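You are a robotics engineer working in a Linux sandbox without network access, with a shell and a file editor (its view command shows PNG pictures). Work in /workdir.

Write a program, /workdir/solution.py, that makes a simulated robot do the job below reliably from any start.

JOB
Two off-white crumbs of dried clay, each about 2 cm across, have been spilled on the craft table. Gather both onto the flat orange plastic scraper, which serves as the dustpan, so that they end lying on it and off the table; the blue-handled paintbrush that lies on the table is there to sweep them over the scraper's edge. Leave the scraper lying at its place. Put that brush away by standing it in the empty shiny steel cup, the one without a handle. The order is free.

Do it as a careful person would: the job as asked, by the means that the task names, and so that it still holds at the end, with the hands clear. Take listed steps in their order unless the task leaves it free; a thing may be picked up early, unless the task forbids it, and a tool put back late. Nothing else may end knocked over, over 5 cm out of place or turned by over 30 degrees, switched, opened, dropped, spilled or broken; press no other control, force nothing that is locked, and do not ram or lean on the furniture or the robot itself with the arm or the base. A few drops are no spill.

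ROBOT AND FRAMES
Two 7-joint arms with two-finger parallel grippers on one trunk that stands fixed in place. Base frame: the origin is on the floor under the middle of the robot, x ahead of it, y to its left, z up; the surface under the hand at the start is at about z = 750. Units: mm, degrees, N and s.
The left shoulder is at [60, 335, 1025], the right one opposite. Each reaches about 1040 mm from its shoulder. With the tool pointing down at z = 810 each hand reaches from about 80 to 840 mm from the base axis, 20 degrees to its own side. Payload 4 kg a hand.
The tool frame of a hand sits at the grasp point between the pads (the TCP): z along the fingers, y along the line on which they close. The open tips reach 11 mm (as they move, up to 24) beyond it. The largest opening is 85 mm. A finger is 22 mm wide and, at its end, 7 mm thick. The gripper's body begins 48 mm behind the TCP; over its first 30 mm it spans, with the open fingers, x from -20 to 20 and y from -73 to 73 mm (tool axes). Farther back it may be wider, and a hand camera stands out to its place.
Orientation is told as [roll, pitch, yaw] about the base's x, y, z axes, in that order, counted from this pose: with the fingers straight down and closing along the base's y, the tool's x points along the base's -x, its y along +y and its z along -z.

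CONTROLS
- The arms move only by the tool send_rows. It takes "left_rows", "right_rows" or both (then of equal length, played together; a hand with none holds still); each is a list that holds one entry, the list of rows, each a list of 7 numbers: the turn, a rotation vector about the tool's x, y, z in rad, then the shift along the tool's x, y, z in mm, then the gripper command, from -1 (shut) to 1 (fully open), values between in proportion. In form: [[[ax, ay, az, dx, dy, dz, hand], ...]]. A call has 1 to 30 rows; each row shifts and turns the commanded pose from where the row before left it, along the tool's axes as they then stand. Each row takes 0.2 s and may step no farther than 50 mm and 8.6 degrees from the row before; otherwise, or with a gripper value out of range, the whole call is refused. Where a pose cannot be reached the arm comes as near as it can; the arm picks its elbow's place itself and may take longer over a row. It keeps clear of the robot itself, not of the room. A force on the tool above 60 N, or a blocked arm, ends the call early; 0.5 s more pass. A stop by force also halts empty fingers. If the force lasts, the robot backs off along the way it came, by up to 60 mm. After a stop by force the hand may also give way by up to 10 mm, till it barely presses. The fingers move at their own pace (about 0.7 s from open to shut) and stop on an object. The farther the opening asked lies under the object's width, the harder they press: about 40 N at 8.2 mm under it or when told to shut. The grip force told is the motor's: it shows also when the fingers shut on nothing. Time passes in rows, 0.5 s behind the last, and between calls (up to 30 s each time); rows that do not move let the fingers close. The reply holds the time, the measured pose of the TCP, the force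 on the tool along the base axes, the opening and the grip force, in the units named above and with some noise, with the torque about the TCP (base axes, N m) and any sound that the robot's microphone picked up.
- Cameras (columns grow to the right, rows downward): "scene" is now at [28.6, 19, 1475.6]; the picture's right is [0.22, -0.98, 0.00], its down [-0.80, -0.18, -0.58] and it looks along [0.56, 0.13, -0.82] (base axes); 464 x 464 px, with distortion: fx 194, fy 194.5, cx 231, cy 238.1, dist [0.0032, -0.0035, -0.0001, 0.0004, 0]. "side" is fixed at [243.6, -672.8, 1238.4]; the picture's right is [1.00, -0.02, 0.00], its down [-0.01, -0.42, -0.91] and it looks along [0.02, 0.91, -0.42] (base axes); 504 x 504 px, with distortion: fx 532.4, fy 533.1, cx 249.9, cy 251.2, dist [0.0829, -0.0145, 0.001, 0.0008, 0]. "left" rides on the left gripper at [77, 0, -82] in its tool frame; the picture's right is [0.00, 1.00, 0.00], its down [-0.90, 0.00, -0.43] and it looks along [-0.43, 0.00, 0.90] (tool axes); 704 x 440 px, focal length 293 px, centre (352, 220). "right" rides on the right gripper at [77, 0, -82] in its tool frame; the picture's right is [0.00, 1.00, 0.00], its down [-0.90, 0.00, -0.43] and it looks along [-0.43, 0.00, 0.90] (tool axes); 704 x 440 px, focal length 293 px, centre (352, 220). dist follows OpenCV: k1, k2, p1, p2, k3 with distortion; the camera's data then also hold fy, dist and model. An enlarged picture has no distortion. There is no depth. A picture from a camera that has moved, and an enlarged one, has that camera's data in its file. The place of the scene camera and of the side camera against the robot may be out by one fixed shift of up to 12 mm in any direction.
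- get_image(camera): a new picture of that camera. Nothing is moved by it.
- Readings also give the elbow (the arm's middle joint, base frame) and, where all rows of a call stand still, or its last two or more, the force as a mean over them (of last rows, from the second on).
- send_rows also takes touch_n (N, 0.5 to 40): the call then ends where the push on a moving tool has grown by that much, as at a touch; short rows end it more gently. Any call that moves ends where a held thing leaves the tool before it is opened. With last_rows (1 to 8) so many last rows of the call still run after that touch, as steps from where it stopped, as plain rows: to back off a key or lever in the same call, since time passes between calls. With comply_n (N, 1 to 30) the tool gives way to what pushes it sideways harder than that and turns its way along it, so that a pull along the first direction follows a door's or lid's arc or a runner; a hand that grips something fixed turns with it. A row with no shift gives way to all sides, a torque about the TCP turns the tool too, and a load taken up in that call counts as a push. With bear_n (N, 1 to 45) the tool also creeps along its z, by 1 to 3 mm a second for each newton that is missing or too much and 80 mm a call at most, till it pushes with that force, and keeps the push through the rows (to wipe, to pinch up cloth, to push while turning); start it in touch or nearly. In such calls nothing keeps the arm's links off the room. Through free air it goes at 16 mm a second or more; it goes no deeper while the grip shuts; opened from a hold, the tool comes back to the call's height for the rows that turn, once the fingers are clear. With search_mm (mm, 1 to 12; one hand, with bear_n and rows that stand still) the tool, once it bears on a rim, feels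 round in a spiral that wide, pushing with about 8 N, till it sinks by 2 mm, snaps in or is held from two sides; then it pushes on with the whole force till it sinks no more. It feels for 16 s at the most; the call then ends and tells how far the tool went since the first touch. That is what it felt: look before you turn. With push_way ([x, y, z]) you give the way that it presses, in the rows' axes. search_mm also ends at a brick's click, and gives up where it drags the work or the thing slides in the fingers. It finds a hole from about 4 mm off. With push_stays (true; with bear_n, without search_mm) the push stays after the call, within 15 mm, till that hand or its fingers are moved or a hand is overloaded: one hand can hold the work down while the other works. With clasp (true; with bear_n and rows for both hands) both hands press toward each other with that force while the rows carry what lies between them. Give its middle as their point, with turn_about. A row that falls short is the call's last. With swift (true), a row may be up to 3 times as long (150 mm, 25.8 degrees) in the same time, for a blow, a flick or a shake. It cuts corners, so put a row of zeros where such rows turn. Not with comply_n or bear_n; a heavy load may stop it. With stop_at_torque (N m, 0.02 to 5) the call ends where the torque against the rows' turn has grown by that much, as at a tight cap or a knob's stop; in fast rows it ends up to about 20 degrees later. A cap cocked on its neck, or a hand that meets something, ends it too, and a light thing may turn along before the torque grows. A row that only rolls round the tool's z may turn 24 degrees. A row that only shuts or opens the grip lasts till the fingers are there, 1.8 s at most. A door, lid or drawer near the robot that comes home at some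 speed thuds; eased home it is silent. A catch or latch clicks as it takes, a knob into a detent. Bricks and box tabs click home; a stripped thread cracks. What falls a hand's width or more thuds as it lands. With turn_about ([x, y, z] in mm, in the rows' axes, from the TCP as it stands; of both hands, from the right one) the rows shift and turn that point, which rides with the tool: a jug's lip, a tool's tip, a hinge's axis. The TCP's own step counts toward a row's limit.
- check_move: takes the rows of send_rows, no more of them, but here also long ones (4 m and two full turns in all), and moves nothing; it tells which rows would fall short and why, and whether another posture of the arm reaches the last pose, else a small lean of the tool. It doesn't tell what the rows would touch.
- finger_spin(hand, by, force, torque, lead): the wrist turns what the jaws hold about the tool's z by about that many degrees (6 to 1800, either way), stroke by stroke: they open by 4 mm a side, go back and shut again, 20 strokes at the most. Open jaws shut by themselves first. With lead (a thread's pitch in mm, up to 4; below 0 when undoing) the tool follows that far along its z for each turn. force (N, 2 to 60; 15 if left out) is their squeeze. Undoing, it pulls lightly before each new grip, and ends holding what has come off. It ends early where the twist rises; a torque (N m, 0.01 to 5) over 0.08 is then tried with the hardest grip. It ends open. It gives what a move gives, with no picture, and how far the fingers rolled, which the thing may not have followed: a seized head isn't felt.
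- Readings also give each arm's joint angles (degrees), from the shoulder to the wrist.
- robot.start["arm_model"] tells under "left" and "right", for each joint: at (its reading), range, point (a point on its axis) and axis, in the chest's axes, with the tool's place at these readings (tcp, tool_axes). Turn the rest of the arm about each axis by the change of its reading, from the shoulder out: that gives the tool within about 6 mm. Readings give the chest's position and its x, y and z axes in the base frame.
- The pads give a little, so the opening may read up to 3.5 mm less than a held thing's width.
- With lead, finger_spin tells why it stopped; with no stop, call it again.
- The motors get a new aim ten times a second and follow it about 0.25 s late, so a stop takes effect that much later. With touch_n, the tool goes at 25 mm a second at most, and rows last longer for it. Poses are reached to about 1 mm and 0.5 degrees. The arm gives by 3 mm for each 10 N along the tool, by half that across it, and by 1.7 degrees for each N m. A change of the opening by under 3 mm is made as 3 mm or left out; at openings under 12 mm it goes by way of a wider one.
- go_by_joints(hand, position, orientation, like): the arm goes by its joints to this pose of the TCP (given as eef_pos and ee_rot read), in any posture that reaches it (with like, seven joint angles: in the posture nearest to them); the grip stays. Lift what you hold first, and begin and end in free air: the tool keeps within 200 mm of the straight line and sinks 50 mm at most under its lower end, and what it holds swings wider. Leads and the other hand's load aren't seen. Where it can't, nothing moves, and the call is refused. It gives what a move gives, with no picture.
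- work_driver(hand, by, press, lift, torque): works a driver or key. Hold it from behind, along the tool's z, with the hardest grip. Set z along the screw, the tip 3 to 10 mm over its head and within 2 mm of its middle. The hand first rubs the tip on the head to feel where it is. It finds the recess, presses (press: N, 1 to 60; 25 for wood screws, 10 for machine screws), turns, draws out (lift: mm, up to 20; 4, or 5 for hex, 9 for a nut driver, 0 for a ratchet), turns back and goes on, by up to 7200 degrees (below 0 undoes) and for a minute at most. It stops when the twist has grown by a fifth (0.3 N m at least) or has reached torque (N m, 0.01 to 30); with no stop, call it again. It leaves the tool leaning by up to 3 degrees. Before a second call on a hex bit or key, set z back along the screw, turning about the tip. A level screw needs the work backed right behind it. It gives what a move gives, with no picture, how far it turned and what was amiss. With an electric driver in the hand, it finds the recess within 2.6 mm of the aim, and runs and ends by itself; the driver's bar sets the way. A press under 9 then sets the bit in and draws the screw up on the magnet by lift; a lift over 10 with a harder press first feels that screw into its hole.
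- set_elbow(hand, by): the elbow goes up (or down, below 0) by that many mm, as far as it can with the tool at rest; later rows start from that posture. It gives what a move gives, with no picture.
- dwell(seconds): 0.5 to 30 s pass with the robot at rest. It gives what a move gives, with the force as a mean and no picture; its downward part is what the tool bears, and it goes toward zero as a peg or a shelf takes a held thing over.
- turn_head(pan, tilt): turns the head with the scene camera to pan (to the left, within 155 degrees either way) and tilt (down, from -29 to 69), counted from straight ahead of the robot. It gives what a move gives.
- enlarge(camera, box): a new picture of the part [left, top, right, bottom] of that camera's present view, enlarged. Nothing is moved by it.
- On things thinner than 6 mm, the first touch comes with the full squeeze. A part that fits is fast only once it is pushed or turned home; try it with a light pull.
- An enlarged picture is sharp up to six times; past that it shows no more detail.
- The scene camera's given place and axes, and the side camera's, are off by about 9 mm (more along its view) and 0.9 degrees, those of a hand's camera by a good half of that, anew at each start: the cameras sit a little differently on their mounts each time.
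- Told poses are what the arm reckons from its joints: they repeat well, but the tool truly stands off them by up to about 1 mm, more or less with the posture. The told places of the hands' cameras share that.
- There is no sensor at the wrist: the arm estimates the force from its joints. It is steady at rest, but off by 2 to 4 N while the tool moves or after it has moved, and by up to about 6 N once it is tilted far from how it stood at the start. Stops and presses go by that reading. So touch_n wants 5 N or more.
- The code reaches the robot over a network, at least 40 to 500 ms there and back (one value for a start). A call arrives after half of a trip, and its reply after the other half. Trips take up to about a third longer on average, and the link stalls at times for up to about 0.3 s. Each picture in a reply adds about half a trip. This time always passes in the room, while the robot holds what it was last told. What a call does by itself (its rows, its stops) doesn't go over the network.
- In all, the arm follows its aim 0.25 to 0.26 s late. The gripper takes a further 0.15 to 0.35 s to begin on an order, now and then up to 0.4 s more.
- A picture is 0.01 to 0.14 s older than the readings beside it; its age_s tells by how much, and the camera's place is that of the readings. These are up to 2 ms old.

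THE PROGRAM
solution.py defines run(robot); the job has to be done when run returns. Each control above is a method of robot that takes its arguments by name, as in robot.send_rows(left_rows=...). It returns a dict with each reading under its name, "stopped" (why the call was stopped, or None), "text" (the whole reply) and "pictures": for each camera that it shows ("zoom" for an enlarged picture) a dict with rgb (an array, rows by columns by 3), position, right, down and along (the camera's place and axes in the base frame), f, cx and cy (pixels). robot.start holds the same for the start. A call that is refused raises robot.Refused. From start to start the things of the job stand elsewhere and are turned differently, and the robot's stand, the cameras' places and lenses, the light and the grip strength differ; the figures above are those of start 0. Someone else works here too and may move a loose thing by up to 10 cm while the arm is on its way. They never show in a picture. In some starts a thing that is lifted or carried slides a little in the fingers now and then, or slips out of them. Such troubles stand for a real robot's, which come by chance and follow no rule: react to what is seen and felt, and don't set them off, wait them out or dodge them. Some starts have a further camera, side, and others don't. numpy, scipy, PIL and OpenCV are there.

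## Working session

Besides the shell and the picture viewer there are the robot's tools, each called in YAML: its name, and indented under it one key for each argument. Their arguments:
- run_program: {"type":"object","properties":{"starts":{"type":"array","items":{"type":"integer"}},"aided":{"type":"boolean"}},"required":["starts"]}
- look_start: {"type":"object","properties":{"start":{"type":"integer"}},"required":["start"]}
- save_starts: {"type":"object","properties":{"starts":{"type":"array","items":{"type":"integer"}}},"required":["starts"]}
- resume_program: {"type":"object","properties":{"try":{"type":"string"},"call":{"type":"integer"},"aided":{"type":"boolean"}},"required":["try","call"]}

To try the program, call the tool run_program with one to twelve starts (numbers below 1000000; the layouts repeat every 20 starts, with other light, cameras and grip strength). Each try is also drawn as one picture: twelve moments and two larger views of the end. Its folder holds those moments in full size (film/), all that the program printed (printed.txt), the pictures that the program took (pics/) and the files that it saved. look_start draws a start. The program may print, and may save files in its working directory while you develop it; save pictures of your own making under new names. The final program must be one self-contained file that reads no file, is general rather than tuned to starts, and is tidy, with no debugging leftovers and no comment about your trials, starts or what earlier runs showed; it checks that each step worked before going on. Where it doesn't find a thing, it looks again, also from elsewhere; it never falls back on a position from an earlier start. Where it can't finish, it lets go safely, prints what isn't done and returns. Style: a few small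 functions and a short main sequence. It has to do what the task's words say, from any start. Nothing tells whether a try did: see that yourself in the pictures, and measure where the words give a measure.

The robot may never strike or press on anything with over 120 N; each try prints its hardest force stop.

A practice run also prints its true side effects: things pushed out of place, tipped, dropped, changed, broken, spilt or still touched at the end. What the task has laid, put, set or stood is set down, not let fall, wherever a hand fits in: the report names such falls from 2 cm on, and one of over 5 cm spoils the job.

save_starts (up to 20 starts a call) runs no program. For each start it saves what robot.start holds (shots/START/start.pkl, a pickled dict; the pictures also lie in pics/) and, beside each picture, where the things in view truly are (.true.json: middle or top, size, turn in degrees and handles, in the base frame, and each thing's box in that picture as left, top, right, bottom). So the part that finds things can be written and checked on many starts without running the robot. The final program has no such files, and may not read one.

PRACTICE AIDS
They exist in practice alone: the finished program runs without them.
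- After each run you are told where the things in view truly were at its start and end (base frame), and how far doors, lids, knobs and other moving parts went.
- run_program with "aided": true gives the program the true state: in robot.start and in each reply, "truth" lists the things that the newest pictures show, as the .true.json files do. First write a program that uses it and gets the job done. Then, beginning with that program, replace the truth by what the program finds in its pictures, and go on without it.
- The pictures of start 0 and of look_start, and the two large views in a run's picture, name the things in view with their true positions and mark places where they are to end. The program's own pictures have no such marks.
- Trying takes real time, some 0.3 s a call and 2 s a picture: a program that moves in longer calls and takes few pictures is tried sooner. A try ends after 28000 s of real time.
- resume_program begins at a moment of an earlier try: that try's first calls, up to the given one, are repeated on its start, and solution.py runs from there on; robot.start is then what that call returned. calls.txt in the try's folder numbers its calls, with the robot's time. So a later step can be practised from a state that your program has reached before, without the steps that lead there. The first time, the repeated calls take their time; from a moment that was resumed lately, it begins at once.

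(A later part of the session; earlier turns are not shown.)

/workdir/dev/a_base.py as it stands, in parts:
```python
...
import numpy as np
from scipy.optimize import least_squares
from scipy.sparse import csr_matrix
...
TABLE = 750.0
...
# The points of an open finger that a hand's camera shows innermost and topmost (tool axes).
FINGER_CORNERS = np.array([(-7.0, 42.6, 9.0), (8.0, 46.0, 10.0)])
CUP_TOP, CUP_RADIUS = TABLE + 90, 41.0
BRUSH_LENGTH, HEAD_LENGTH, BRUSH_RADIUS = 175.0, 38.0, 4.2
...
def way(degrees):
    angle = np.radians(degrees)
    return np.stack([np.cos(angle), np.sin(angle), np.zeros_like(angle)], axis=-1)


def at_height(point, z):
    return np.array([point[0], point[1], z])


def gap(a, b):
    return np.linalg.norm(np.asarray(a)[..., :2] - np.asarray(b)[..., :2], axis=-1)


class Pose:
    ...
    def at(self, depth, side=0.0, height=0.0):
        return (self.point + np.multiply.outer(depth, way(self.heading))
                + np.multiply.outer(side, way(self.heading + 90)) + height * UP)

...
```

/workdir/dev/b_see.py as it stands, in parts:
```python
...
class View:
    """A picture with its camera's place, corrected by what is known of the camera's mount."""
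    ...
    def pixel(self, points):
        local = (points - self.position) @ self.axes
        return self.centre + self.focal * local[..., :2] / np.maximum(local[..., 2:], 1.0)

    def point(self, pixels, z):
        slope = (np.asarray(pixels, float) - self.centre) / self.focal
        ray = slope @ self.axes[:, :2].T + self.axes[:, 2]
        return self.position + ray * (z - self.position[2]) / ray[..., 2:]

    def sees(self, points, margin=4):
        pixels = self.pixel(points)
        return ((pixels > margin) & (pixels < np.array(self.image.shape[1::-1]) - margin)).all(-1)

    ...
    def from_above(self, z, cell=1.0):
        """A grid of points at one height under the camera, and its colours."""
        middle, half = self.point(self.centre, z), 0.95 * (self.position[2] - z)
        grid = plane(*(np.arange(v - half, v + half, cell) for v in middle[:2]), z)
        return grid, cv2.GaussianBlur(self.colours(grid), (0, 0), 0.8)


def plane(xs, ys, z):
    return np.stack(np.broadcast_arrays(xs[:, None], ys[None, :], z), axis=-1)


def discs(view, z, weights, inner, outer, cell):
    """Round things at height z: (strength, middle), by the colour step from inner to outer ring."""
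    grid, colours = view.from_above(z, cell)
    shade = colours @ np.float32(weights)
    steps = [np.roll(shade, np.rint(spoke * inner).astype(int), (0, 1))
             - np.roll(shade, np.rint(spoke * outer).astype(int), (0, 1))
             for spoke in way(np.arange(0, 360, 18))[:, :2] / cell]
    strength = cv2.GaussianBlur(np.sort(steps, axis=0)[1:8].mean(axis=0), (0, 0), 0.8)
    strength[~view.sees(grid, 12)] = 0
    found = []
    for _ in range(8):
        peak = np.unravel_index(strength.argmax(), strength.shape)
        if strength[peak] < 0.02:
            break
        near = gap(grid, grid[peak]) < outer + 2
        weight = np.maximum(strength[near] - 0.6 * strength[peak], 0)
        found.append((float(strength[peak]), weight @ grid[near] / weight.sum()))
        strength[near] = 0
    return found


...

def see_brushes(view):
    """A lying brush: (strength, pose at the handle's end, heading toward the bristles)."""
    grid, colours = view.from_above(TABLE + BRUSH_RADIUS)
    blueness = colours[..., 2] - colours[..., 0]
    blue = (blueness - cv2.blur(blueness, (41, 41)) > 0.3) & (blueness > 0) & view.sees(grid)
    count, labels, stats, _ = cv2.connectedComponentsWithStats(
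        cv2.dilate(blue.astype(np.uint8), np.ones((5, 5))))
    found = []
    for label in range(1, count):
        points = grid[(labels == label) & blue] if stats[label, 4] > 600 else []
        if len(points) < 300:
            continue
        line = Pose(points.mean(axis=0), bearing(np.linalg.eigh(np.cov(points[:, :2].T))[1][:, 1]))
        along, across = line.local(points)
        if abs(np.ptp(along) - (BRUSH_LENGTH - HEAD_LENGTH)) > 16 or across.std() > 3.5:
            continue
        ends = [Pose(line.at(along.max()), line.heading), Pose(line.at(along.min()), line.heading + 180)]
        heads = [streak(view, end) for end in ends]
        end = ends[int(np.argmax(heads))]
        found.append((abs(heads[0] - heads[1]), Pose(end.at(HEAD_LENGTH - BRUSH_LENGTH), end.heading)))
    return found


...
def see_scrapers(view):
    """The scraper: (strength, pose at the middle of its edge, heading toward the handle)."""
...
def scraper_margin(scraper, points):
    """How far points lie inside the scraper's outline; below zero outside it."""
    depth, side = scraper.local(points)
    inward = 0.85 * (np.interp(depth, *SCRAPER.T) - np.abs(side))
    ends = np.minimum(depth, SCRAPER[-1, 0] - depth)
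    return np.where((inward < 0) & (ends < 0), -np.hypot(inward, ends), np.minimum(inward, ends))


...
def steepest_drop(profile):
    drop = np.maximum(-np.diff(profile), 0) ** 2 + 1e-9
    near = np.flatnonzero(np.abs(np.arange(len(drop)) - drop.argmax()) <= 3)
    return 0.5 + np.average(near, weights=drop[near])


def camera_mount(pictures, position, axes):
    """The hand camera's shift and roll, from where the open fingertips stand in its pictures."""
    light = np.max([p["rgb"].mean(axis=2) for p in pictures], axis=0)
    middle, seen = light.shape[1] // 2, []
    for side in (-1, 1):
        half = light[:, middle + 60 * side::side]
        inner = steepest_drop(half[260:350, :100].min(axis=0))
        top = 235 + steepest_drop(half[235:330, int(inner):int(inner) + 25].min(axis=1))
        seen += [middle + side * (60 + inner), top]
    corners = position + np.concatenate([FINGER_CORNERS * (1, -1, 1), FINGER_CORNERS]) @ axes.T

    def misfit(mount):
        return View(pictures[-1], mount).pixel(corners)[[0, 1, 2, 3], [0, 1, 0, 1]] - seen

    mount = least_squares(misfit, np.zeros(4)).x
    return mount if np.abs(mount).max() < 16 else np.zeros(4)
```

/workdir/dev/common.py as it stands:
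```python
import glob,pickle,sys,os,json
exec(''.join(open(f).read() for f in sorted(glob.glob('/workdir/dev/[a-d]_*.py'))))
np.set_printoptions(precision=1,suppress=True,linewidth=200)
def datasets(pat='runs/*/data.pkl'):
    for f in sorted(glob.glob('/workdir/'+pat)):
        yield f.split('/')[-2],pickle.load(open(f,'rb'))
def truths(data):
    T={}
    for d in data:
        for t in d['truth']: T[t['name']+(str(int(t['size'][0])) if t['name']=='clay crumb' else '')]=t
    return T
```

run_program:
  starts: [46,48,50,52,53,56,58,59,49,55]
  aided: true

```text
start 46: the program ran to its end; ended at 57 s after 45 calls; force stops 0; side effects: none; picture: runs/012_start46/film.png
truly, at the start (base frame, mm): blue paintbrush middle [366.0, 219.0, 754.0], turned 97.0 degrees; clay crumb middle [238.0, 38.0, 757.0], turned 176.0 degrees; orange plastic scraper middle [278.0, -201.0, 751.0], turned -18.0 degrees; clay crumb middle [268.0, 128.0, 756.0], turned 148.0 degrees; steel tool cup middle [475.0, 248.0, 795.0], turned 131.0 degrees; patterned mug middle [520.0, 413.0, 797.0], turned 150.0 degrees; yellow clay punch middle [623.0, 328.0, 763.0], turned 90.0 degrees; clear clay press plate middle [518.0, 575.0, 767.0], turned 98.0 degrees; red clay punch middle [628.0, 316.0, 763.0], turned 90.0 degrees; sealed white clay pack middle [632.0, 469.0, 757.0]; small clear box middle [625.0, 322.0, 759.0], turned 125.0 degrees; peach clay ball middle [612.0, 260.0, 765.0]; small wire coil middle [614.0, 258.0, 755.0], turned 90.0 degrees; long-nose pliers middle [658.0, 380.0, 755.0], turned 2.0 degrees; long-nose pliers handle middle [674.0, 343.0, 755.0], turned to -0.0 degrees (shut 0.0, open 14.0); pink needle tool middle [300.0, 599.0,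 753.0], turned 90.0 degrees
truly, at the end (base frame, mm): blue paintbrush middle [366.0, 219.0, 754.0], turned 97.0 degrees; clay crumb middle [238.0, 38.0, 757.0], turned 176.0 degrees; orange plastic scraper middle [278.0, -201.0, 751.0], turned -18.0 degrees; clay crumb middle [268.0, 128.0, 756.0], turned 148.0 degrees; steel tool cup middle [475.0, 248.0, 795.0], turned 131.0 degrees; pink needle tool middle [300.0, 599.0, 753.0], turned 90.0 degrees; clear clay press plate middle [518.0, 575.0, 767.0], turned 98.0 degrees; patterned mug middle [520.0, 413.0, 797.0], turned 150.0 degrees; grey work tile middle [550.0, -650.0, 753.0], turned 85.0 degrees; unpainted puppy figurine middle [588.0, -500.0, 776.0], turned 100.0 degrees
truly, parts that move: long-nose pliers handle turns from 0 (shut) to 14 (open) degrees: -0 at the start, -0 to -0 on the way, -0 at the end

start 48: the program ran to its end; ended at 67 s after 48 calls; force stops 0; side effects: none; picture: runs/012_start48/film.png
truly, at the start (base frame, mm): blue paintbrush middle [450.0, -129.0, 754.0], turned -103.0 degrees; clay crumb middle [298.0, -102.0, 757.0], turned -81.0 degrees; orange plastic scraper middle [310.0, 32.0, 751.0], turned 56.0 degrees; clay crumb middle [277.0, -56.0, 756.0], turned -54.0 degrees; steel tool cup middle [507.0, 177.0, 795.0], turned 26.0 degrees; clay berry pot middle [663.0, -228.0, 775.0], turned 170.0 degrees; clay pebble pot middle [669.0, -284.0, 775.0], turned 130.0 degrees; checked drying tray middle [660.0, -240.0, 754.0], turned 90.0 degrees
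truly, at the end (base frame, mm): blue paintbrush middle [450.0, -129.0, 754.0], turned -103.0 degrees; clay crumb middle [298.0, -102.0, 757.0], turned -81.0 degrees; orange plastic scraper middle [310.0, 32.0, 751.0], turned 56.0 degrees; clay crumb middle [277.0, -56.0, 756.0], turned -54.0 degrees; steel tool cup middle [507.0, 177.0, 795.0], turned 26.0 degrees; pink needle tool middle [350.0, 649.0, 753.0], turned 90.0 degrees; patterned mug middle [570.0, 464.0, 797.0], turned 150.0 degrees; clear clay press plate middle [568.0, 625.0, 767.0], turned 98.0 degrees; grey work tile middle [600.0, -600.0, 753.0], turned 85.0 degrees
truly, parts that move: long-nose pliers handle turns from 0 (shut) to 14 (open) degrees: -0 at the start, -0 to -0 on the way, -0 at the end

start 50: the program ran to its end; ended at 58 s after 42 calls; force stops 0; side effects: none; picture: runs/012_start50/film.png
truly, at the start (base frame, mm): blue paintbrush middle [432.0, -364.0, 754.0], turned -72.0 degrees; clay crumb middle [360.0, 106.0, 757.0], turned -122.0 degrees; orange plastic scraper middle [272.0, -129.0, 751.0], turned -104.0 degrees; clay crumb middle [288.0, -354.0, 756.0], turned -15.0 degrees; steel tool cup middle [488.0, 199.0, 795.0], turned -123.0 degrees; crumpled tissue middle [632.0, 76.0, 760.0]; black saucepan middle [755.0, -121.0, 817.0], turned -36.0 degrees; white clay disc middle [648.0, 133.0, 754.0]; peach clay ball middle [612.0, 211.0, 765.0]; spray button middle [799.0, 159.0, 849.0], slid to -0.0 (shut 0.0, open 4.0); white tile middle [688.0, -78.0, 755.0], turned 93.0 degrees; small wire coil middle [614.0, 208.0, 755.0], turned 90.0 degrees; spray head middle [799.0, 159.0, 798.0], turned 90.0 degrees; orange paintbrush middle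 [758.0, 71.0, 755.0], turned -168.0 degrees; short pink modelling tool middle [694.0, 212.0, 754.0], turned 96.0 degrees; red clay punch middle [627.0, 266.0, 763.0], turned 90.0 degrees
truly, at the end (base frame, mm): blue paintbrush middle [432.0, -364.0, 754.0], turned -72.0 degrees; clay crumb middle [360.0, 106.0, 757.0], turned -122.0 degrees; orange plastic scraper middle [272.0, -129.0, 751.0], turned -104.0 degrees; clay crumb middle [288.0, -354.0, 756.0], turned -15.0 degrees; steel tool cup middle [488.0, 199.0, 795.0], turned -123.0 degrees; pink needle tool middle [300.0, 549.0, 753.0], turned 90.0 degrees; clear clay press plate middle [518.0, 525.0, 767.0], turned 98.0 degrees; unpainted puppy figurine middle [588.0, -550.0, 776.0], turned 100.0 degrees; patterned mug middle [520.0, 364.0, 797.0], turned 150.0 degrees; grey work tile middle [550.0, -700.0, 753.0], turned 85.0 degrees
truly, parts that move: spray button slides from 0 (shut) to 4 (open) mm: -0 at the start, -0 to -0 on the way, -0 at the end; long-nose pliers handle turns from 0 (shut) to 14 (open) degrees: -0 at the start, -0 to -0 on the way, -0 at the end

start 52: the program ran to its end; ended at 48 s after 36 calls; force stops 0; side effects: none; picture: runs/012_start52/film.png
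truly, at the start (base frame, mm): blue paintbrush middle [506.0, -321.0, 754.0], turned -97.0 degrees; clay crumb middle [528.0, 182.0, 757.0], turned -56.0 degrees; orange plastic scraper middle [324.0, -356.0, 751.0], turned -122.0 degrees; clay crumb middle [311.0, -26.0, 756.0], turned -2.0 degrees; steel tool cup middle [607.0, 214.0, 795.0], turned 94.0 degrees; peach clay ball middle [712.0, 261.0, 765.0]; crumpled tissue middle [732.0, 126.0, 760.0]; patterned mug middle [620.0, 414.0, 797.0], turned 150.0 degrees; small wire coil middle [714.0, 258.0, 755.0], turned 90.0 degrees; white clay disc middle [748.0, 183.0, 754.0]; clay berry pot middle [713.0, -278.0, 775.0], turned 170.0 degrees
truly, at the end (base frame, mm): blue paintbrush middle [506.0, -321.0, 754.0], turned -97.0 degrees; clay crumb middle [528.0, 182.0, 757.0], turned -56.0 degrees; orange plastic scraper middle [324.0, -356.0, 751.0], turned -122.0 degrees; clay crumb middle [311.0, -26.0, 756.0], turned -2.0 degrees; steel tool cup middle [590.0, 296.0, 795.0], turned 93.0 degrees; pink needle tool middle [400.0, 599.0, 753.0], turned 90.0 degrees; clear clay press plate middle [618.0, 575.0, 767.0], turned 98.0 degrees
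truly, parts that move: long-nose pliers handle turns from 0 (shut) to 14 (open) degrees: -0 at the start, -0 to -0 on the way, -0 at the end

start 53: the program ran to its end; ended at 66 s after 48 calls; force stops 0; side effects: none; picture: runs/012_start53/film.png
truly, at the start (base frame, mm): blue paintbrush middle [520.0, 33.0, 754.0], turned 6.0 degrees; clay crumb middle [360.0, 139.0, 757.0], turned -133.0 degrees; orange plastic scraper middle [356.0, -123.0, 751.0], turned 114.0 degrees; clay crumb middle [441.0, -156.0, 756.0], turned 87.0 degrees; steel tool cup middle [546.0, 253.0, 795.0], turned -54.0 degrees; patterned mug middle [620.0, 414.0, 797.0], turned 150.0 degrees; peach clay ball middle [712.0, 261.0, 765.0]
truly, at the end (base frame, mm): blue paintbrush middle [520.0, 33.0, 754.0], turned 6.0 degrees; clay crumb middle [360.0, 139.0, 757.0], turned -133.0 degrees; orange plastic scraper middle [356.0, -123.0, 751.0], turned 114.0 degrees; clay crumb middle [441.0, -156.0, 756.0], turned 87.0 degrees; steel tool cup middle [546.0, 253.0, 795.0], turned -54.0 degrees; pink needle tool middle [400.0, 599.0, 753.0], turned 90.0 degrees; clear clay press plate middle [618.0, 575.0, 767.0], turned 98.0 degrees

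start 56: the program ran to its end; ended at 57 s after 45 calls; force stops 0; side effects: none; picture: runs/012_start56/film.png
truly, at the start (base frame, mm): blue paintbrush middle [390.0, 1.0, 754.0], turned 105.0 degrees; clay crumb middle [553.0, -270.0, 757.0], turned -112.0 degrees; orange plastic scraper middle [559.0, -65.0, 751.0], turned 171.0 degrees; clay crumb middle [250.0, -142.0, 756.0], turned -167.0 degrees; steel tool cup middle [485.0, 56.0, 795.0], turned 56.0 degrees; crumpled tissue middle [682.0, 76.0, 760.0]; peach clay ball middle [662.0, 211.0, 765.0]; white clay disc middle [698.0, 133.0, 754.0]; small wire coil middle [664.0, 208.0, 755.0], turned 90.0 degrees
truly, at the end (base frame, mm): blue paintbrush middle [390.0, 1.0, 754.0], turned 105.0 degrees; clay crumb middle [553.0, -270.0, 757.0], turned -112.0 degrees; orange plastic scraper middle [559.0, -65.0, 751.0], turned 171.0 degrees; clay crumb middle [250.0, -142.0, 756.0], turned -167.0 degrees; steel tool cup middle [485.0, 56.0, 795.0], turned 56.0 degrees; pink needle tool middle [350.0, 549.0, 753.0], turned 90.0 degrees; clear clay press plate middle [568.0, 525.0, 767.0], turned 98.0 degrees; patterned mug middle [570.0, 364.0, 797.0], turned 150.0 degrees; unpainted puppy figurine middle [638.0, -550.0, 776.0], turned 100.0 degrees
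truly, parts that move: long-nose pliers handle turns from 0 (shut) to 14 (open) degrees: -0 at the start, -0 to -0 on the way, -0 at the end

start 58: the program ran to its end; ended at 59 s after 45 calls; force stops 0; side effects: none; picture: runs/012_start58/film.png
truly, at the start (base frame, mm): blue paintbrush middle [357.0, 92.0, 754.0], turned -163.0 degrees; clay crumb middle [620.0, -108.0, 757.0], turned 5.0 degrees; orange plastic scraper middle [387.0, -203.0, 751.0], turned 162.0 degrees; clay crumb middle [540.0, -106.0, 756.0], turned -59.0 degrees; steel tool cup middle [578.0, 94.0, 795.0], turned -171.0 degrees
truly, at the end (base frame, mm): blue paintbrush middle [357.0, 92.0, 754.0], turned -163.0 degrees; clay crumb middle [620.0, -108.0, 757.0], turned 5.0 degrees; orange plastic scraper middle [387.0, -203.0, 751.0], turned 162.0 degrees; clay crumb middle [540.0, -106.0, 756.0], turned -59.0 degrees; steel tool cup middle [578.0, 94.0, 795.0], turned -171.0 degrees; pink needle tool middle [400.0, 599.0, 753.0], turned 90.0 degrees; clear clay press plate middle [618.0, 575.0, 767.0], turned 98.0 degrees

start 59: the program ran to its end; ended at 73 s after 48 calls; force stops 0; side effects: none; picture: runs/012_start59/film.png
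truly, at the start (base frame, mm): blue paintbrush middle [359.0, 141.0, 754.0], turned 91.0 degrees; clay crumb middle [488.0, 199.0, 757.0], turned -147.0 degrees; orange plastic scraper middle [309.0, -187.0, 751.0], turned 123.0 degrees; clay crumb middle [261.0, 92.0, 756.0], turned 123.0 degrees; steel tool cup middle [549.0, 73.0, 795.0], turned 171.0 degrees; patterned mug middle [570.0, 413.0, 797.0], turned 150.0 degrees; peach clay ball middle [662.0, 260.0, 765.0]; small wire coil middle [664.0, 258.0, 755.0], turned 90.0 degrees; yellow clay punch middle [673.0, 328.0, 763.0], turned 90.0 degrees; red clay punch middle [678.0, 316.0, 763.0], turned 90.0 degrees; small clear box middle [675.0, 322.0, 759.0], turned 125.0 degrees; white clay disc middle [698.0, 183.0, 754.0]; crumpled tissue middle [682.0, 126.0, 760.0]; short pink modelling tool middle [744.0, 262.0, 754.0], turned 96.0 degrees; long-nose pliers handle middle [724.0, 343.0, 755.0], turned to -0.0 degrees (shut 0.0, open 14.0); long-nose pliers middle [708.0, 380.0, 755.0], turned 2.0 degrees
truly, at the end (base frame, mm): blue paintbrush middle [359.0, 141.0, 754.0], turned 91.0 degrees; clay crumb middle [488.0, 199.0, 757.0], turned -147.0 degrees; orange plastic scraper middle [309.0, -187.0, 751.0], turned 123.0 degrees; clay crumb middle [261.0, 92.0, 756.0], turned 123.0 degrees; steel tool cup middle [549.0, 73.0, 795.0], turned 171.0 degrees; pink needle tool middle [350.0, 599.0, 753.0], turned 90.0 degrees; clear clay press plate middle [568.0, 575.0, 767.0], turned 98.0 degrees; patterned mug middle [570.0, 413.0, 797.0], turned 150.0 degrees; grey work tile middle [600.0, -650.0, 753.0], turned 85.0 degrees; unpainted puppy figurine middle [638.0, -500.0, 776.0], turned 100.0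 degrees
truly, parts that move: long-nose pliers handle turns from 0 (shut) to 14 (open) degrees: -0 at the start, -0 to -0 on the way, -0 at the end

start 49: the program ran to its end; ended at 73 s after 48 calls; force stops 0; side effects: none; picture: runs/012_start49/film.png
truly, at the start (base frame, mm): blue paintbrush middle [501.0, 82.0, 754.0], turned 118.0 degrees; clay crumb middle [559.0, -24.0, 757.0], turned 49.0 degrees; orange plastic scraper middle [344.0, 122.0, 751.0], turned 137.0 degrees; clay crumb middle [493.0, -54.0, 756.0], turned 172.0 degrees; steel tool cup middle [529.0, 253.0, 795.0], turned -117.0 degrees; peach clay ball middle [662.0, 310.0, 765.0]; patterned mug middle [570.0, 463.0, 797.0], turned 150.0 degrees; crumpled tissue middle [682.0, 176.0, 760.0]; small wire coil middle [664.0, 308.0, 755.0], turned 90.0 degrees; white clay disc middle [698.0, 233.0, 754.0]; red clay punch middle [678.0, 366.0, 763.0], turned 90.0 degrees; yellow clay punch middle [673.0, 378.0, 763.0], turned 90.0 degrees
truly, at the end (base frame, mm): blue paintbrush middle [501.0, 82.0, 754.0], turned 118.0 degrees; clay crumb middle [559.0, -24.0, 757.0], turned 49.0 degrees; orange plastic scraper middle [344.0, 122.0, 751.0], turned 137.0 degrees; clay crumb middle [493.0, -54.0, 756.0], turned 172.0 degrees; steel tool cup middle [529.0, 253.0, 795.0], turned -117.0 degrees; pink needle tool middle [350.0, 649.0, 753.0], turned 90.0 degrees; patterned mug middle [570.0, 463.0, 797.0], turned 150.0 degrees; clear clay press plate middle [568.0, 625.0, 767.0], turned 98.0 degrees; grey work tile middle [600.0, -600.0, 753.0], turned 85.0 degrees
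truly, parts that move: long-nose pliers handle turns from 0 (shut) to 14 (open) degrees: -0 at the start, -0 to -0 on the way, -0 at the end

start 55: the program ran to its end; ended at 55 s after 42 calls; force stops 0; side effects: none; picture: runs/012_start55/film.png
truly, at the start (base frame, mm): blue paintbrush middle [567.0, 30.0, 754.0], turned 114.0 degrees; clay crumb middle [359.0, -43.0, 757.0], turned -152.0 degrees; orange plastic scraper middle [507.0, -402.0, 751.0], turned -70.0 degrees; clay crumb middle [328.0, -296.0, 756.0], turned 84.0 degrees; steel tool cup middle [570.0, 180.0, 795.0], turned 90.0 degrees; unpainted puppy figurine middle [638.0, -500.0, 776.0], turned 100.0 degrees; clay flower pot middle [675.0, -390.0, 775.0], turned 90.0 degrees; clay pebble pot middle [669.0, -334.0, 775.0], turned 130.0 degrees; clay berry pot middle [663.0, -278.0, 775.0], turned 170.0 degrees; checked drying tray middle [660.0, -290.0, 754.0], turned 90.0 degrees; crumpled tissue middle [682.0, 126.0, 760.0]; grey work tile middle [600.0, -650.0, 753.0], turned 85.0 degrees; pink paint dish middle [745.0, -485.0, 756.0], turned 90.0 degrees; peach clay ball middle [662.0, 261.0, 765.0]
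truly, at the end (base frame, mm): blue paintbrush middle [567.0, 30.0, 754.0], turned 114.0 degrees; clay crumb middle [359.0, -43.0, 757.0], turned -152.0 degrees; orange plastic scraper middle [507.0, -402.0, 751.0], turned -70.0 degrees; clay crumb middle [328.0, -296.0, 756.0], turned 84.0 degrees; steel tool cup middle [570.0, 180.0, 795.0], turned 90.0 degrees; pink needle tool middle [350.0, 599.0, 753.0], turned 90.0 degrees; clear clay press plate middle [568.0, 575.0, 767.0], turned 98.0 degrees; patterned mug middle [570.0, 414.0, 797.0], turned 150.0 degrees; grey work tile middle [600.0, -650.0, 753.0], turned 85.0 degrees; unpainted puppy figurine middle [638.0, -500.0, 776.0], turned 100.0 degrees
```

```bash
cd /workdir && python dev/t9.py | cut -c1-110; python - <<'E'
import cv2,pickle,numpy as np
d=pickle.load(open('/workdir/runs/012_start56/data.pkl','rb'))
S=[x['pic']['rgb'] for x in d if x['tag']=='survey']
cv2.imwrite('/workdir/dev/m1.png',np.vstack([np.hstack([S[3],S[5]]),np.hstack([S[2],S[4]])])[...,::-1])
E
```

```text
survey [-1.   0.7] [6.3 5.2]
close [0.6 0.4] [5.3 4.7]
012_start46 left [-0.5  0.3  1.6  0.5] 19 [-0.1 -0.1] [2.3 0.9]
012_start46 right [-5.3  1.9 11.   0.4] 11 [-2.4 -3.5] [3.  1.7]
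012_start48 left [ 7.4  4.4 -6.3  0. ] 9 [-1.1 -1.9] [1.6 2.5]
012_start48 right [0.8 1.8 8.1 0.3] 11 [-1.1 -0.9] [2.  0.9]
012_start49 left [-2.   7.4 -6.8 -0.4] 18 [3.7 2. ] [4.2 3.6]
012_start49 right [-6.5 -1.3  5.4 -0.1] 19 [ 1.6 -1.9] [2.  1.7]
012_start50 left [ 2.2 -1.2 -3.5 -0.1] 6 [ 0.1 -3.3] [2.2 1.2]
012_start50 right [ 0.6 -2.4 -4.5 -0.1] 13 [ 1.3 -1.7] [2.4 0.8]
012_start52 left [ 1.5 -3.3 -4.  -0.2] 7 [ 2.5 -0.4] [2.7 0.6]
012_start52 right [1.6 0.7 0.8 0.5] 13 [-2.5  0.2] [2.  0.9]
012_start53 left [ 2.9  4.5 -1.1  0.3] 16 [-0.1 -1.6] [1.6 1.1]
012_start53 right [5.4 6.5 9.5 0.3] 12 [-0.9 -0.3] [1.1 1.3]
012_start55 left [ 4.2  3.8 -1.9 -0.6] 8 [0.9 0.2] [1.9 1.1]
012_start55 right [ 2.4  3.1 -2.8  0.4] 12 [-0.3  0.4] [1.6 1. ]
012_start56 left [-5.1 -4.6 -7.4  0. ] 13 [ 0.5 -1.5] [2.6 1.3]
012_start56 right [ 3.6  7.7 -2.3  0.3] 14 [-0.4 -0.1] [1.3 0.9]
012_start58 left [ 4.3  0.1 -6.6  0. ] 8 [-2.1  0.7] [2.  1.2]
012_start58 right [0. 0. 0. 0.] 11 [14.1  1.9] [2.1 1. ]
012_start59 left [ 2.9 -6.4  5.   0.1] 18 [ 1.1 -0.1] [1.4 1.4]
012_start59 right [-3.3  5.8 -7.2 -0.1] 8 [-2.9 -1.9] [1.8 0.8]
survey [ 0.8 -0.2] [4.2 2.1]
close [ 0.6 -1.1] [3.7 1.9]
S 0 [ 1.5 -0.4] [4.5 1.8]
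S 1 [ 1.  -0.9] [3.9 1.6]
C 0 [ 0.3 -0.8] [3.1 2.3]
C 1 [-0.1 -0.8] [1.3 1.2]
[11.   9.3]
S 0 [1.4 0.5] [4.6 1.8]
S 1 [ 1.1 -0.5] [3.8 1.4]
C 0 [0.3 0.1] [2.8 2.1]
C 1 [-0.1 -0.4] [1.4 1.4]
```

View /workdir/dev/m1.png

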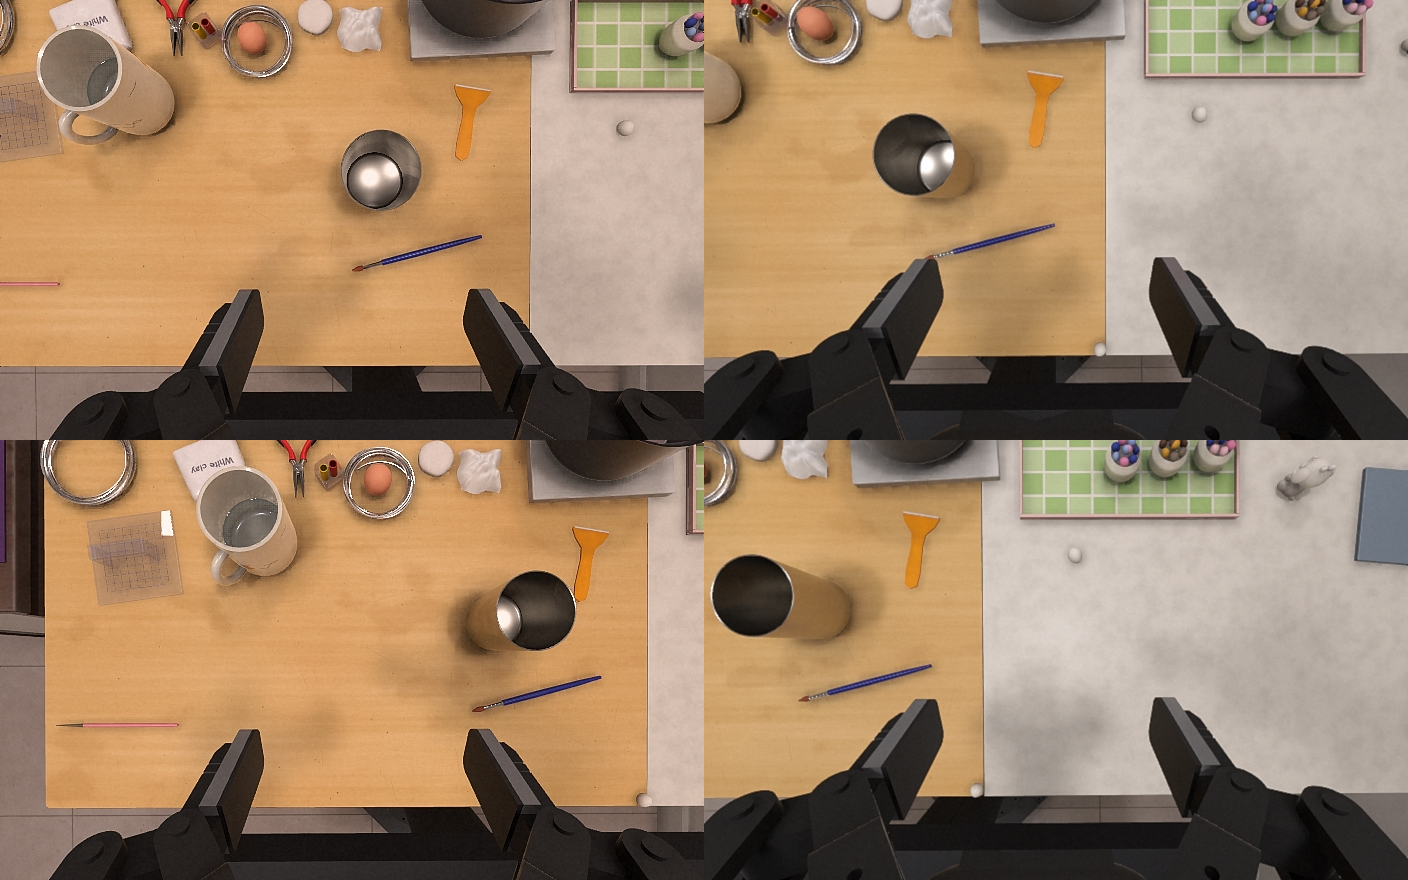

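```bash
cd /workdir && python - <<'E'
s=open('dev/a_base.py').read()
s=s.replace("(-7.0, 42.6, 9.0), (8.0, 46.0, 10.0)","(-7.0, 42.6, 11.0), (9.3, 46.0, 10.0)")
open('dev/a_base.py','w').write(s)
s=open('dev/b_see.py').read()
i=s.index("        half = light[:, middle"); j=s.index("    corners = position")
s=s[:i]+'''        half = light[200:, middle + 30 * side::side]
        top = steepest_drop(half[:135, :160].min(axis=1))
        inner = steepest_drop(half[int(top) + 8:int(top) + 38, :160].min(axis=0))
        seen += [middle + side * (30 + inner), 200 + top]
'''+s[j:]
s=s.replace("< 16 else","< 25 and abs(mount[3]) < 3 else")
i=s.index("def discs"); j=s.index("def see_brushes")
s=s[:i]+'''def discs(view, z, weights, inner, outer, cell, allowed):
    """Round things at height z: (strength, middle), by the colour step from inner to outer ring."""
    grid, colours = view.from_above(z, cell)
    shade = colours @ np.float32(weights)
    steps = [np.roll(shade, np.rint(spoke * inner).astype(int), (0, 1))
             - np.roll(shade, np.rint(spoke * outer).astype(int), (0, 1))
             for spoke in way(np.arange(0, 360, 18))[:, :2] / cell]
    strength = cv2.GaussianBlur(np.sort(steps, axis=0)[1:8].mean(axis=0), (0, 0), 0.8)
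    strength[~(view.sees(grid, 12) & allowed(grid))] = 0
    found = []
    while strength.max() > 0.02 and len(found) < 6:
        peak = np.unravel_index(strength.argmax(), strength.shape)
        near = gap(grid, grid[peak]) < outer + 2
        weight = np.maximum(strength[near] - 0.6 * strength[peak], 0)
        found.append((float(strength[peak]), weight @ grid[near] / weight.sum()))
        strength[near] = 0
    return found


def see_crumbs(view, allowed):
    return discs(view, TABLE + 7, (0, 0, 1), 5.0, 11.0, 1.0, allowed)


def see_cups(view):
    return discs(view, CUP_TOP, (-1, 0, 0), CUP_RADIUS - 4.5, CUP_RADIUS + 3.5, 1.5, view.sees)


'''+s[j:]
s+='''

def pooled(sightings, radius):
    """Joins sightings of the same thing; gives (summed strength, middle), the strongest first."""
    things = []
    while sightings:
        groups = [[s for s in sightings if gap(s[1], point) < radius] for _, point in sightings]
        group = max(groups, key=lambda members: sum(s[0] for s in members))
        strengths = [s[0] for s in group]
        things.append((sum(strengths), np.average([s[1] for s in group], axis=0, weights=strengths)))
        sightings = [s for s in sightings if not any(s is member for member in group)]
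    return things


def off_line(points, start, end):
    """Distance on the table's plane from points to a line between two points."""
    line, offset = (end - start)[..., :2], (points - start)[..., :2]
    part = np.clip((offset * line).sum(-1) / np.maximum((line * line).sum(-1), 1e-6), 0, 1)
    return np.linalg.norm(offset - part[..., None] * line, axis=-1)


def behind_cup(view, cup, points):
    """Whether the cup covers points on the table in this view."""
    rim = view.point(view.pixel(at_height(cup, CUP_TOP)), TABLE)
    swell = (view.position[2] - TABLE) / (view.position[2] - CUP_TOP)
    return (gap(points, rim) < swell * CUP_RADIUS + 4) | (off_line(points, cup, rim) < CUP_RADIUS + 4)


class Table:
    """The clear part of the table: from its front edge to the other things that stand on it."""
    CELL = 2.0
    XS, YS = np.arange(140.0, 720, CELL), np.arange(-640.0, 640, CELL)

    def __init__(self, views, cup, brush, scraper):
        grid = plane(self.XS, self.YS, TABLE)
        known = ((off_line(grid, brush.point, brush.at(BRUSH_LENGTH)) < 16)
                 | (scraper_margin(scraper, grid) > -10) | (gap(grid, cup) < CUP_RADIUS + 14))
        nearest = np.argmin([np.abs(self.YS - view.position[1]) for view in views], axis=0)
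        edges = np.zeros(known.shape, bool)
        for index, view in enumerate(views):
            colours = cv2.blur(view.colours(grid), (3, 1))
            step = np.abs(np.roll(colours, 1, 0) - np.roll(colours, -1, 0)).max(axis=2)
            hidden = cv2.dilate(behind_cup(view, cup, grid).astype(np.uint8), np.ones((7, 7))) > 0
            edges |= (step > 0.12) & (nearest == index) & view.sees(grid) & ~known & ~hidden
        middle = views[0].position[0]
        share = edges[:, np.abs(self.YS) < 450].mean(axis=1) * (self.XS < middle)
        self.front = float(self.XS[np.flatnonzero(share > 0.6 * share.max())[-1]] - 2)
        far = np.where(edges & (grid[..., 0] > middle), grid[..., 0], self.XS[-1]).min(axis=0)
        clear = grid[..., 0] < grey_closing(far, 17) + 2
        clear[:, [0, -1]] = False
        self.distances = cv2.distanceTransform(clear.astype(np.uint8), cv2.DIST_L2, 5) * self.CELL

    def room(self, points):
        """Distance from points to the other things on the table."""
        cells = np.rint((points[..., :2] - (self.XS[0], self.YS[0])) / self.CELL).astype(int)
        cells = np.clip(cells, 0, np.array(self.distances.shape) - 1)
        return self.distances[cells[..., 0], cells[..., 1]]
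'''
open('dev/b_see.py','w').write(s)
s=open('dev/a_base.py').read()
s=s.replace("from scipy.optimize","from scipy.ndimage import grey_closing\nfrom scipy.optimize")
open('dev/a_base.py','w').write(s)
E
cat > dev/t11.py <<'E'
exec(open('dev/common.py').read())
ims=[]
for n,data in datasets():
    T=truths(data); C=[np.array(T[k]['centre']) for k in T if 'clay crumb' in k]
    V=[]
    for h in('left','right'):
        Sv=[d for d in data if d['hand']==h and d['tag']=='survey']
        m=camera_mount([d['pic'] for d in Sv],*Sv[-1]['pose']); V+=[View(d['pic'],m) for d in Sv]
        if not m.any() or n[-2:]=='58': print(n,h,m)
    cups=pooled(sum([see_cups(v) for v in V],[]),14); cup=cups[0][1]
    brush=max(sum([see_brushes(v) for v in V],[]),key=lambda s:s[0])[1]
    scr=max(sum([see_scrapers(v) for v in V],[]),key=lambda s:s[0])[1]
    t=Table(V,cup,brush,scr)
    S=sum([see_crumbs(v,lambda g:(g[...,0]>t.front)&(t.room(g)>5)&~behind_cup(v,cup,g)) for v in V],[])
    print(n,'front',t.front,'cup',['%.2f'%c[0] for c in cups[:2]],'crumbs',['%.2f%s'%(s,'*%.0f'%min(gap(p,c) for c in C) if min(gap(p,c) for c in C)<12 else '(%d,%d)'%tuple(p[:2])) for s,p in pooled(S,10)[:5]],'single',['%.2f'%s for s,p in S if min(gap(p,c) for c in C)<12])
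    g=plane(t.XS,t.YS,750.); near=np.argmin([np.abs(t.YS-v.position[1]) for v in V],0)
    im=sum((np.exp(v.colours(g))-10)*(near==i)[None,:,None] for i,v in enumerate(V))
    im[(t.distances==0)|(g[...,0]<t.front)]*=(1,.6,.6); ims.append(im[::-1,::-1].clip(0,255).astype(np.uint8))
cv2.imwrite('dev/m1.png',np.vstack([np.hstack(ims[i:i+2]) for i in range(0,10,2)])[...,::-1])
E
python dev/t11.py
```

```text
012_start46 front 186.0 cup ['1.41', '0.47'] crumbs ['1.34*4', '1.30*3', '0.18(196,-284)', '0.17(274,-175)', '0.16(201,-97)'] single ['0.46', '0.43', '0.49', '0.41', '0.40', '0.44']
012_start48 front 240.0 cup ['1.74', '0.50'] crumbs ['0.34*2', '0.29(292,28)', '0.25(251,-52)', '0.23(248,-234)', '0.18(564,546)'] single ['0.06', '0.15', '0.14', '0.14']
012_start49 front 242.0 cup ['1.56', '0.44'] crumbs ['1.80*5', '0.58*3', '0.17(566,538)', '0.14(334,-65)', '0.14(347,105)'] single ['0.41', '0.43', '0.31', '0.46', '0.18', '0.50', '0.08']
012_start50 front 186.0 cup ['1.49', '0.36'] crumbs ['2.16*3', '0.23(248,-164)', '0.19(496,417)', '0.17(481,386)', '0.16(282,-165)'] single ['0.42', '0.47', '0.46', '0.38', '0.43', '0.06']
012_start52 front 290.0 cup ['1.97', '0.18'] crumbs ['1.79*1', '1.55*3', '0.46(300,-369)', '0.23(623,477)', '0.19(676,245)'] single ['0.45', '0.47', '0.46', '0.48', '0.47', '0.15', '0.45', '0.40']
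012_start53 front 290.0 cup ['1.85', '0.09'] crumbs ['1.64*1', '0.23(364,-106)', '0.20(624,480)', '0.16(340,-113)', '0.13(297,-244)'] single ['0.41', '0.42', '0.42', '0.05', '0.39']
012_start55 front 242.0 cup ['2.02', '0.51'] crumbs ['1.90*2', '0.22(566,483)', '0.13(249,-239)', '0.10(273,-169)', '0.09*1'] single ['0.47', '0.50', '0.46', '0.09', '0.48']
012_start56 front 240.0 cup ['1.50', '0.49'] crumbs ['0.89*2', '0.36(601,481)', '0.33*1', '0.27(618,483)', '0.22(561,416)'] single ['0.13', '0.08', '0.05', '0.50', '0.06', '0.31', '0.09']
012_start58 left [ 4.5 -0.7 -5.2  0. ]
012_start58 right [-9.7  3.   0.3  0.4]
012_start58 front 290.0 cup ['1.69', '0.12'] crumbs ['0.63*4', '0.40*3', '0.20(627,483)', '0.09(612,486)', '0.08(683,215)'] single ['0.06', '0.24', '0.21', '0.20', '0.14', '0.13', '0.05']
012_start59 front 240.0 cup ['1.75', '0.50'] crumbs ['1.88*1', '1.45*1', '0.22(565,481)', '0.14(247,-252)', '0.12(282,-166)'] single ['0.48', '0.47', '0.50', '0.50', '0.50', '0.48', '0.40']
```

View /workdir/dev/m1.png

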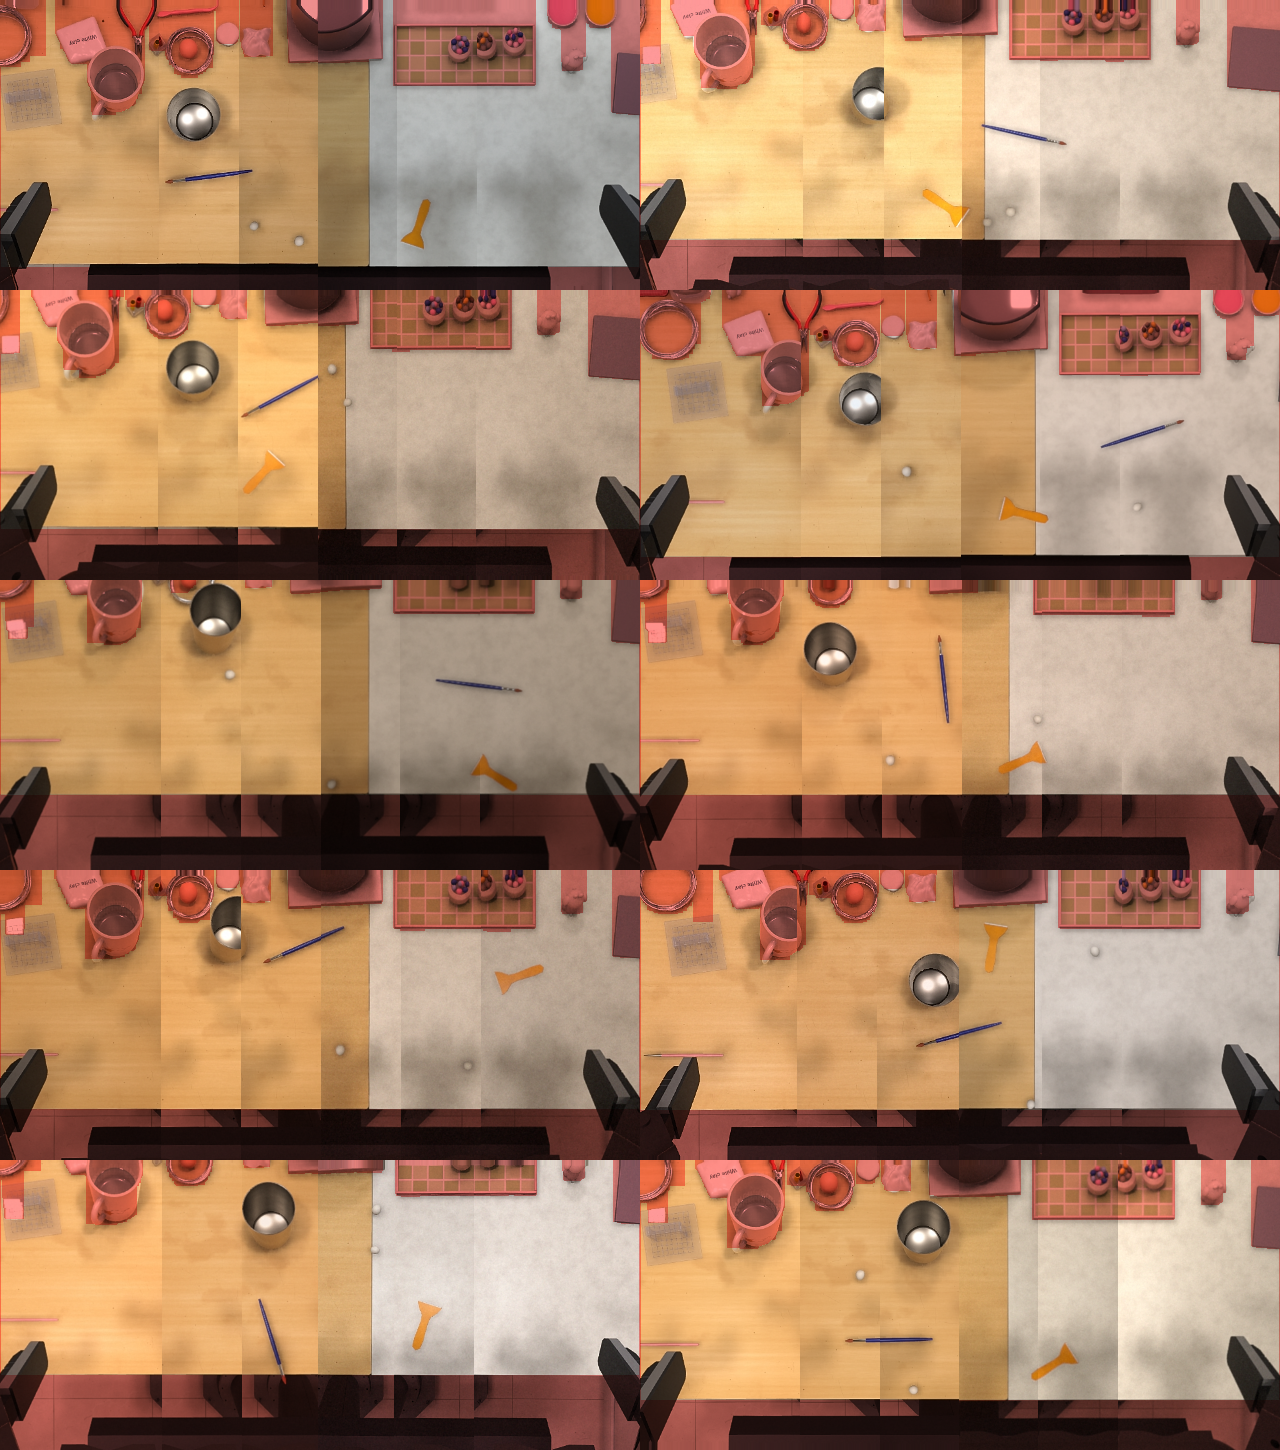

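```bash
cd /workdir && cat > dev/t12.py <<'E'
exec(open('dev/common.py').read())
# patches cache: all views, with truth
if not os.path.exists('dev/cv.pkl'):
    L=[]
    for n,data in datasets():
        T=truths(data); C=[np.array(T[k]['centre']) for k in T if 'clay crumb' in k]
        V=[];M={}
        for h in('left','right'):
            Sv=[d for d in data if d['hand']==h and d['tag']=='survey']
            M[h]=camera_mount([d['pic'] for d in Sv],*Sv[-1]['pose']); V+=[View(d['pic'],M[h]) for d in Sv]
        cup=pooled(sum([see_cups(v) for v in V],[]),14)[0][1]
        brush=max(sum([see_brushes(v) for v in V],[]),key=lambda s:s[0])[1]
        scr=max(sum([see_scrapers(v) for v in V],[]),key=lambda s:s[0])[1]
        t=Table(V,cup,brush,scr)
        for d in data:
            v=View(d['pic'],M[d['hand']]); g,c=v.from_above(757.)
            cp=[np.array(x['centre']) for x in d['truth'] if x['name']=='steel tool cup']
            ok=(g[...,0]>t.front)&(t.room(g)>5)&~behind_cup(v,cp[0] if cp else cup,g)&v.sees(g,12)
            L.append((n,d['tag'],g[0,0],c.astype(np.float16),ok,C,v.position))
    pickle.dump(L,open('dev/cv.pkl','wb'))
L=pickle.load(open('dev/cv.pkl','rb'))
SP=way(np.arange(0,360,22.5))[:,:2]
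def sh(a,r): return np.stack([np.roll(a,np.rint(s*r).astype(int),(0,1)) for s in SP])
def score(c):
    c=c[...,[0,2]]
    dark=cv2.erode(c,np.ones((3,3)))
    step=(sh(c,4.5)-sh(dark,10)).max(-1)
    cl=(step/(np.abs(step)+0.1)).astype(np.float32)
    return cv2.GaussianBlur(np.sort(cl,0)[:8].mean(0),(0,0),1.0)
R=[]
for n,tag,o,c,ok,C,pos in L:
    c=c.astype(np.float32); s=score(c); s[~ok]=0
    sm=cv2.GaussianBlur(c,(0,0),2); wide=cv2.medianBlur((c[...,1]*40).astype(np.uint8),51)/40.
    for _ in range(14):
        k=np.unravel_index(s.argmax(),s.shape); v=s[k]
        if v<0.15: break
        p=o+np.array([k[0],k[1],0]); e=min(gap(p,x) for x in C)
        R.append((e<10,tag=='close',v,sm[k][0]-sm[k][2],sm[k][1]-wide[k],sm[k][1],e,gap(p,pos),p[0],p[1],int(n[-2:])))
        s[max(0,k[0]-13):k[0]+14,max(0,k[1]-13):k[1]+14]=0
R=np.array(R); np.save('dev/R.npy',R); np.set_printoptions(precision=2)
t=R[R[:,0]==1]; f=R[R[:,0]==0]
print(len(t),len(f))
for j,nm in((2,'score'),(3,'warm'),(4,'rel'),(5,'abs'),(6,'err')): print(nm,np.percentile(t[:,j],[0,5,25,50,75,95,100]))
print(t[np.argsort(t[:,2])[:8],1:])
g=f[(f[:,3]<0.65)&(f[:,4]>-0.25)&(f[:,5]>4.4)]; print(g[np.argsort(-g[:,2])[:22],1:])
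E
time python dev/t12.py
```

```text
139 1667
score [0.34 0.46 0.58 0.73 0.84 0.86 0.87]
warm [0.01 0.08 0.12 0.2  0.24 0.28 0.3 ]
rel [-0.09  0.01  0.08  0.18  0.23  0.28  0.82]
abs [4.59 5.08 5.21 5.31 5.36 5.49 5.57]
err [0.27 0.73 1.29 2.23 3.18 5.53 7.59]
[[   0.      0.34    0.25    0.01    5.36    5.21  352.24  538.98 -100.89   58.  ]
 [   0.      0.41    0.2     0.04    5.31    1.    251.8   440.73 -155.03   53.  ]
 [   0.      0.41    0.25    0.07    5.37    5.89  207.54  539.96 -100.11   58.  ]
 [   0.      0.42    0.2     0.06    5.36    1.02   71.57  440.25 -155.32   53.  ]
 [   1.      0.43    0.3    -0.09    5.06    2.59   17.09  443.12 -157.49   53.  ]
 [   0.      0.44    0.23    0.05    5.4     3.27  388.17  618.98 -104.89   58.  ]
 [   0.      0.45    0.21    0.05    5.33    0.4    90.5   440.84 -155.63   53.  ]
 [   1.      0.47    0.22    0.04    5.12    2.26  103.68  275.85  -54.06   48.  ]]
[[   1.      0.85    0.32    0.27    4.65  228.92  241.25  583.71    0.68   55.  ]
 [   0.      0.83    0.23    0.24    5.42   10.45  307.97  566.18  -31.6    49.  ]
 [   0.      0.79    0.05    0.86    5.53   26.58  215.84  250.72  -52.02   48.  ]
 [   0.      0.76    0.64    0.2     5.23   89.99  239.47  295.59   32.05   48.  ]
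 [   0.      0.75    0.1     0.43    5.31  179.27  269.78  677.86  280.38   52.  ]
 [   1.      0.73    0.24    0.32    5.27  272.11  283.53  681.92  218.77   49.  ]
 [   0.      0.73    0.22    0.21    5.34  310.8   306.59  624.06  477.59   52.  ]
 [   0.      0.73    0.15    1.56    5.03  142.18  292.54  199.96  -98.99   46.  ]
 [   0.      0.73    0.25    0.8     5.35  259.44  271.53  282.12 -166.58   59.  ]
 [   0.      0.73    0.2     0.28    5.3   640.59  213.64  563.29  416.76   56.  ]
 [   0.      0.73    0.26    0.17    5.32  566.02  283.81  568.53  482.81   55.  ]
 [   0.      0.72    0.2     0.17    5.32  293.22  275.92  566.7   481.46   59.  ]
 [   0.      0.72    0.28    0.18    5.33  433.32  316.72  626.24  480.87   53.  ]
 [   0.      0.71    0.23    0.2     5.35  592.16  319.33  627.98  484.11   58.  ]
 [   0.      0.7     0.1     0.2     5.37  341.06  193.02  495.17  419.13   50.  ]
 [   1.      0.7     0.52    1.54    4.92   61.07  219.91  196.34   -6.65   46.  ]
 [   0.      0.7     0.22    0.17    5.4   560.5   327.73  569.18  536.4    49.  ]
 [   0.      0.69    0.15    0.19    5.36  426.47  254.66  501.5   484.87   46.  ]
 [   0.      0.69    0.07    0.19    5.54  668.12  343.69  564.59  547.05   48.  ]
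 [   1.      0.69    0.09    0.27    4.87  245.51  304.86  431.95  114.45   58.  ]
 [   1.      0.68    0.27    0.68    4.53  212.93  223.01  381.47  383.36   59.  ]
 [   0.      0.67    0.14    0.32    5.02  162.78  411.28  677.33  246.77   52.  ]]
real	1m32.566s
user	1m28.848s
sys	0m5.074s
```

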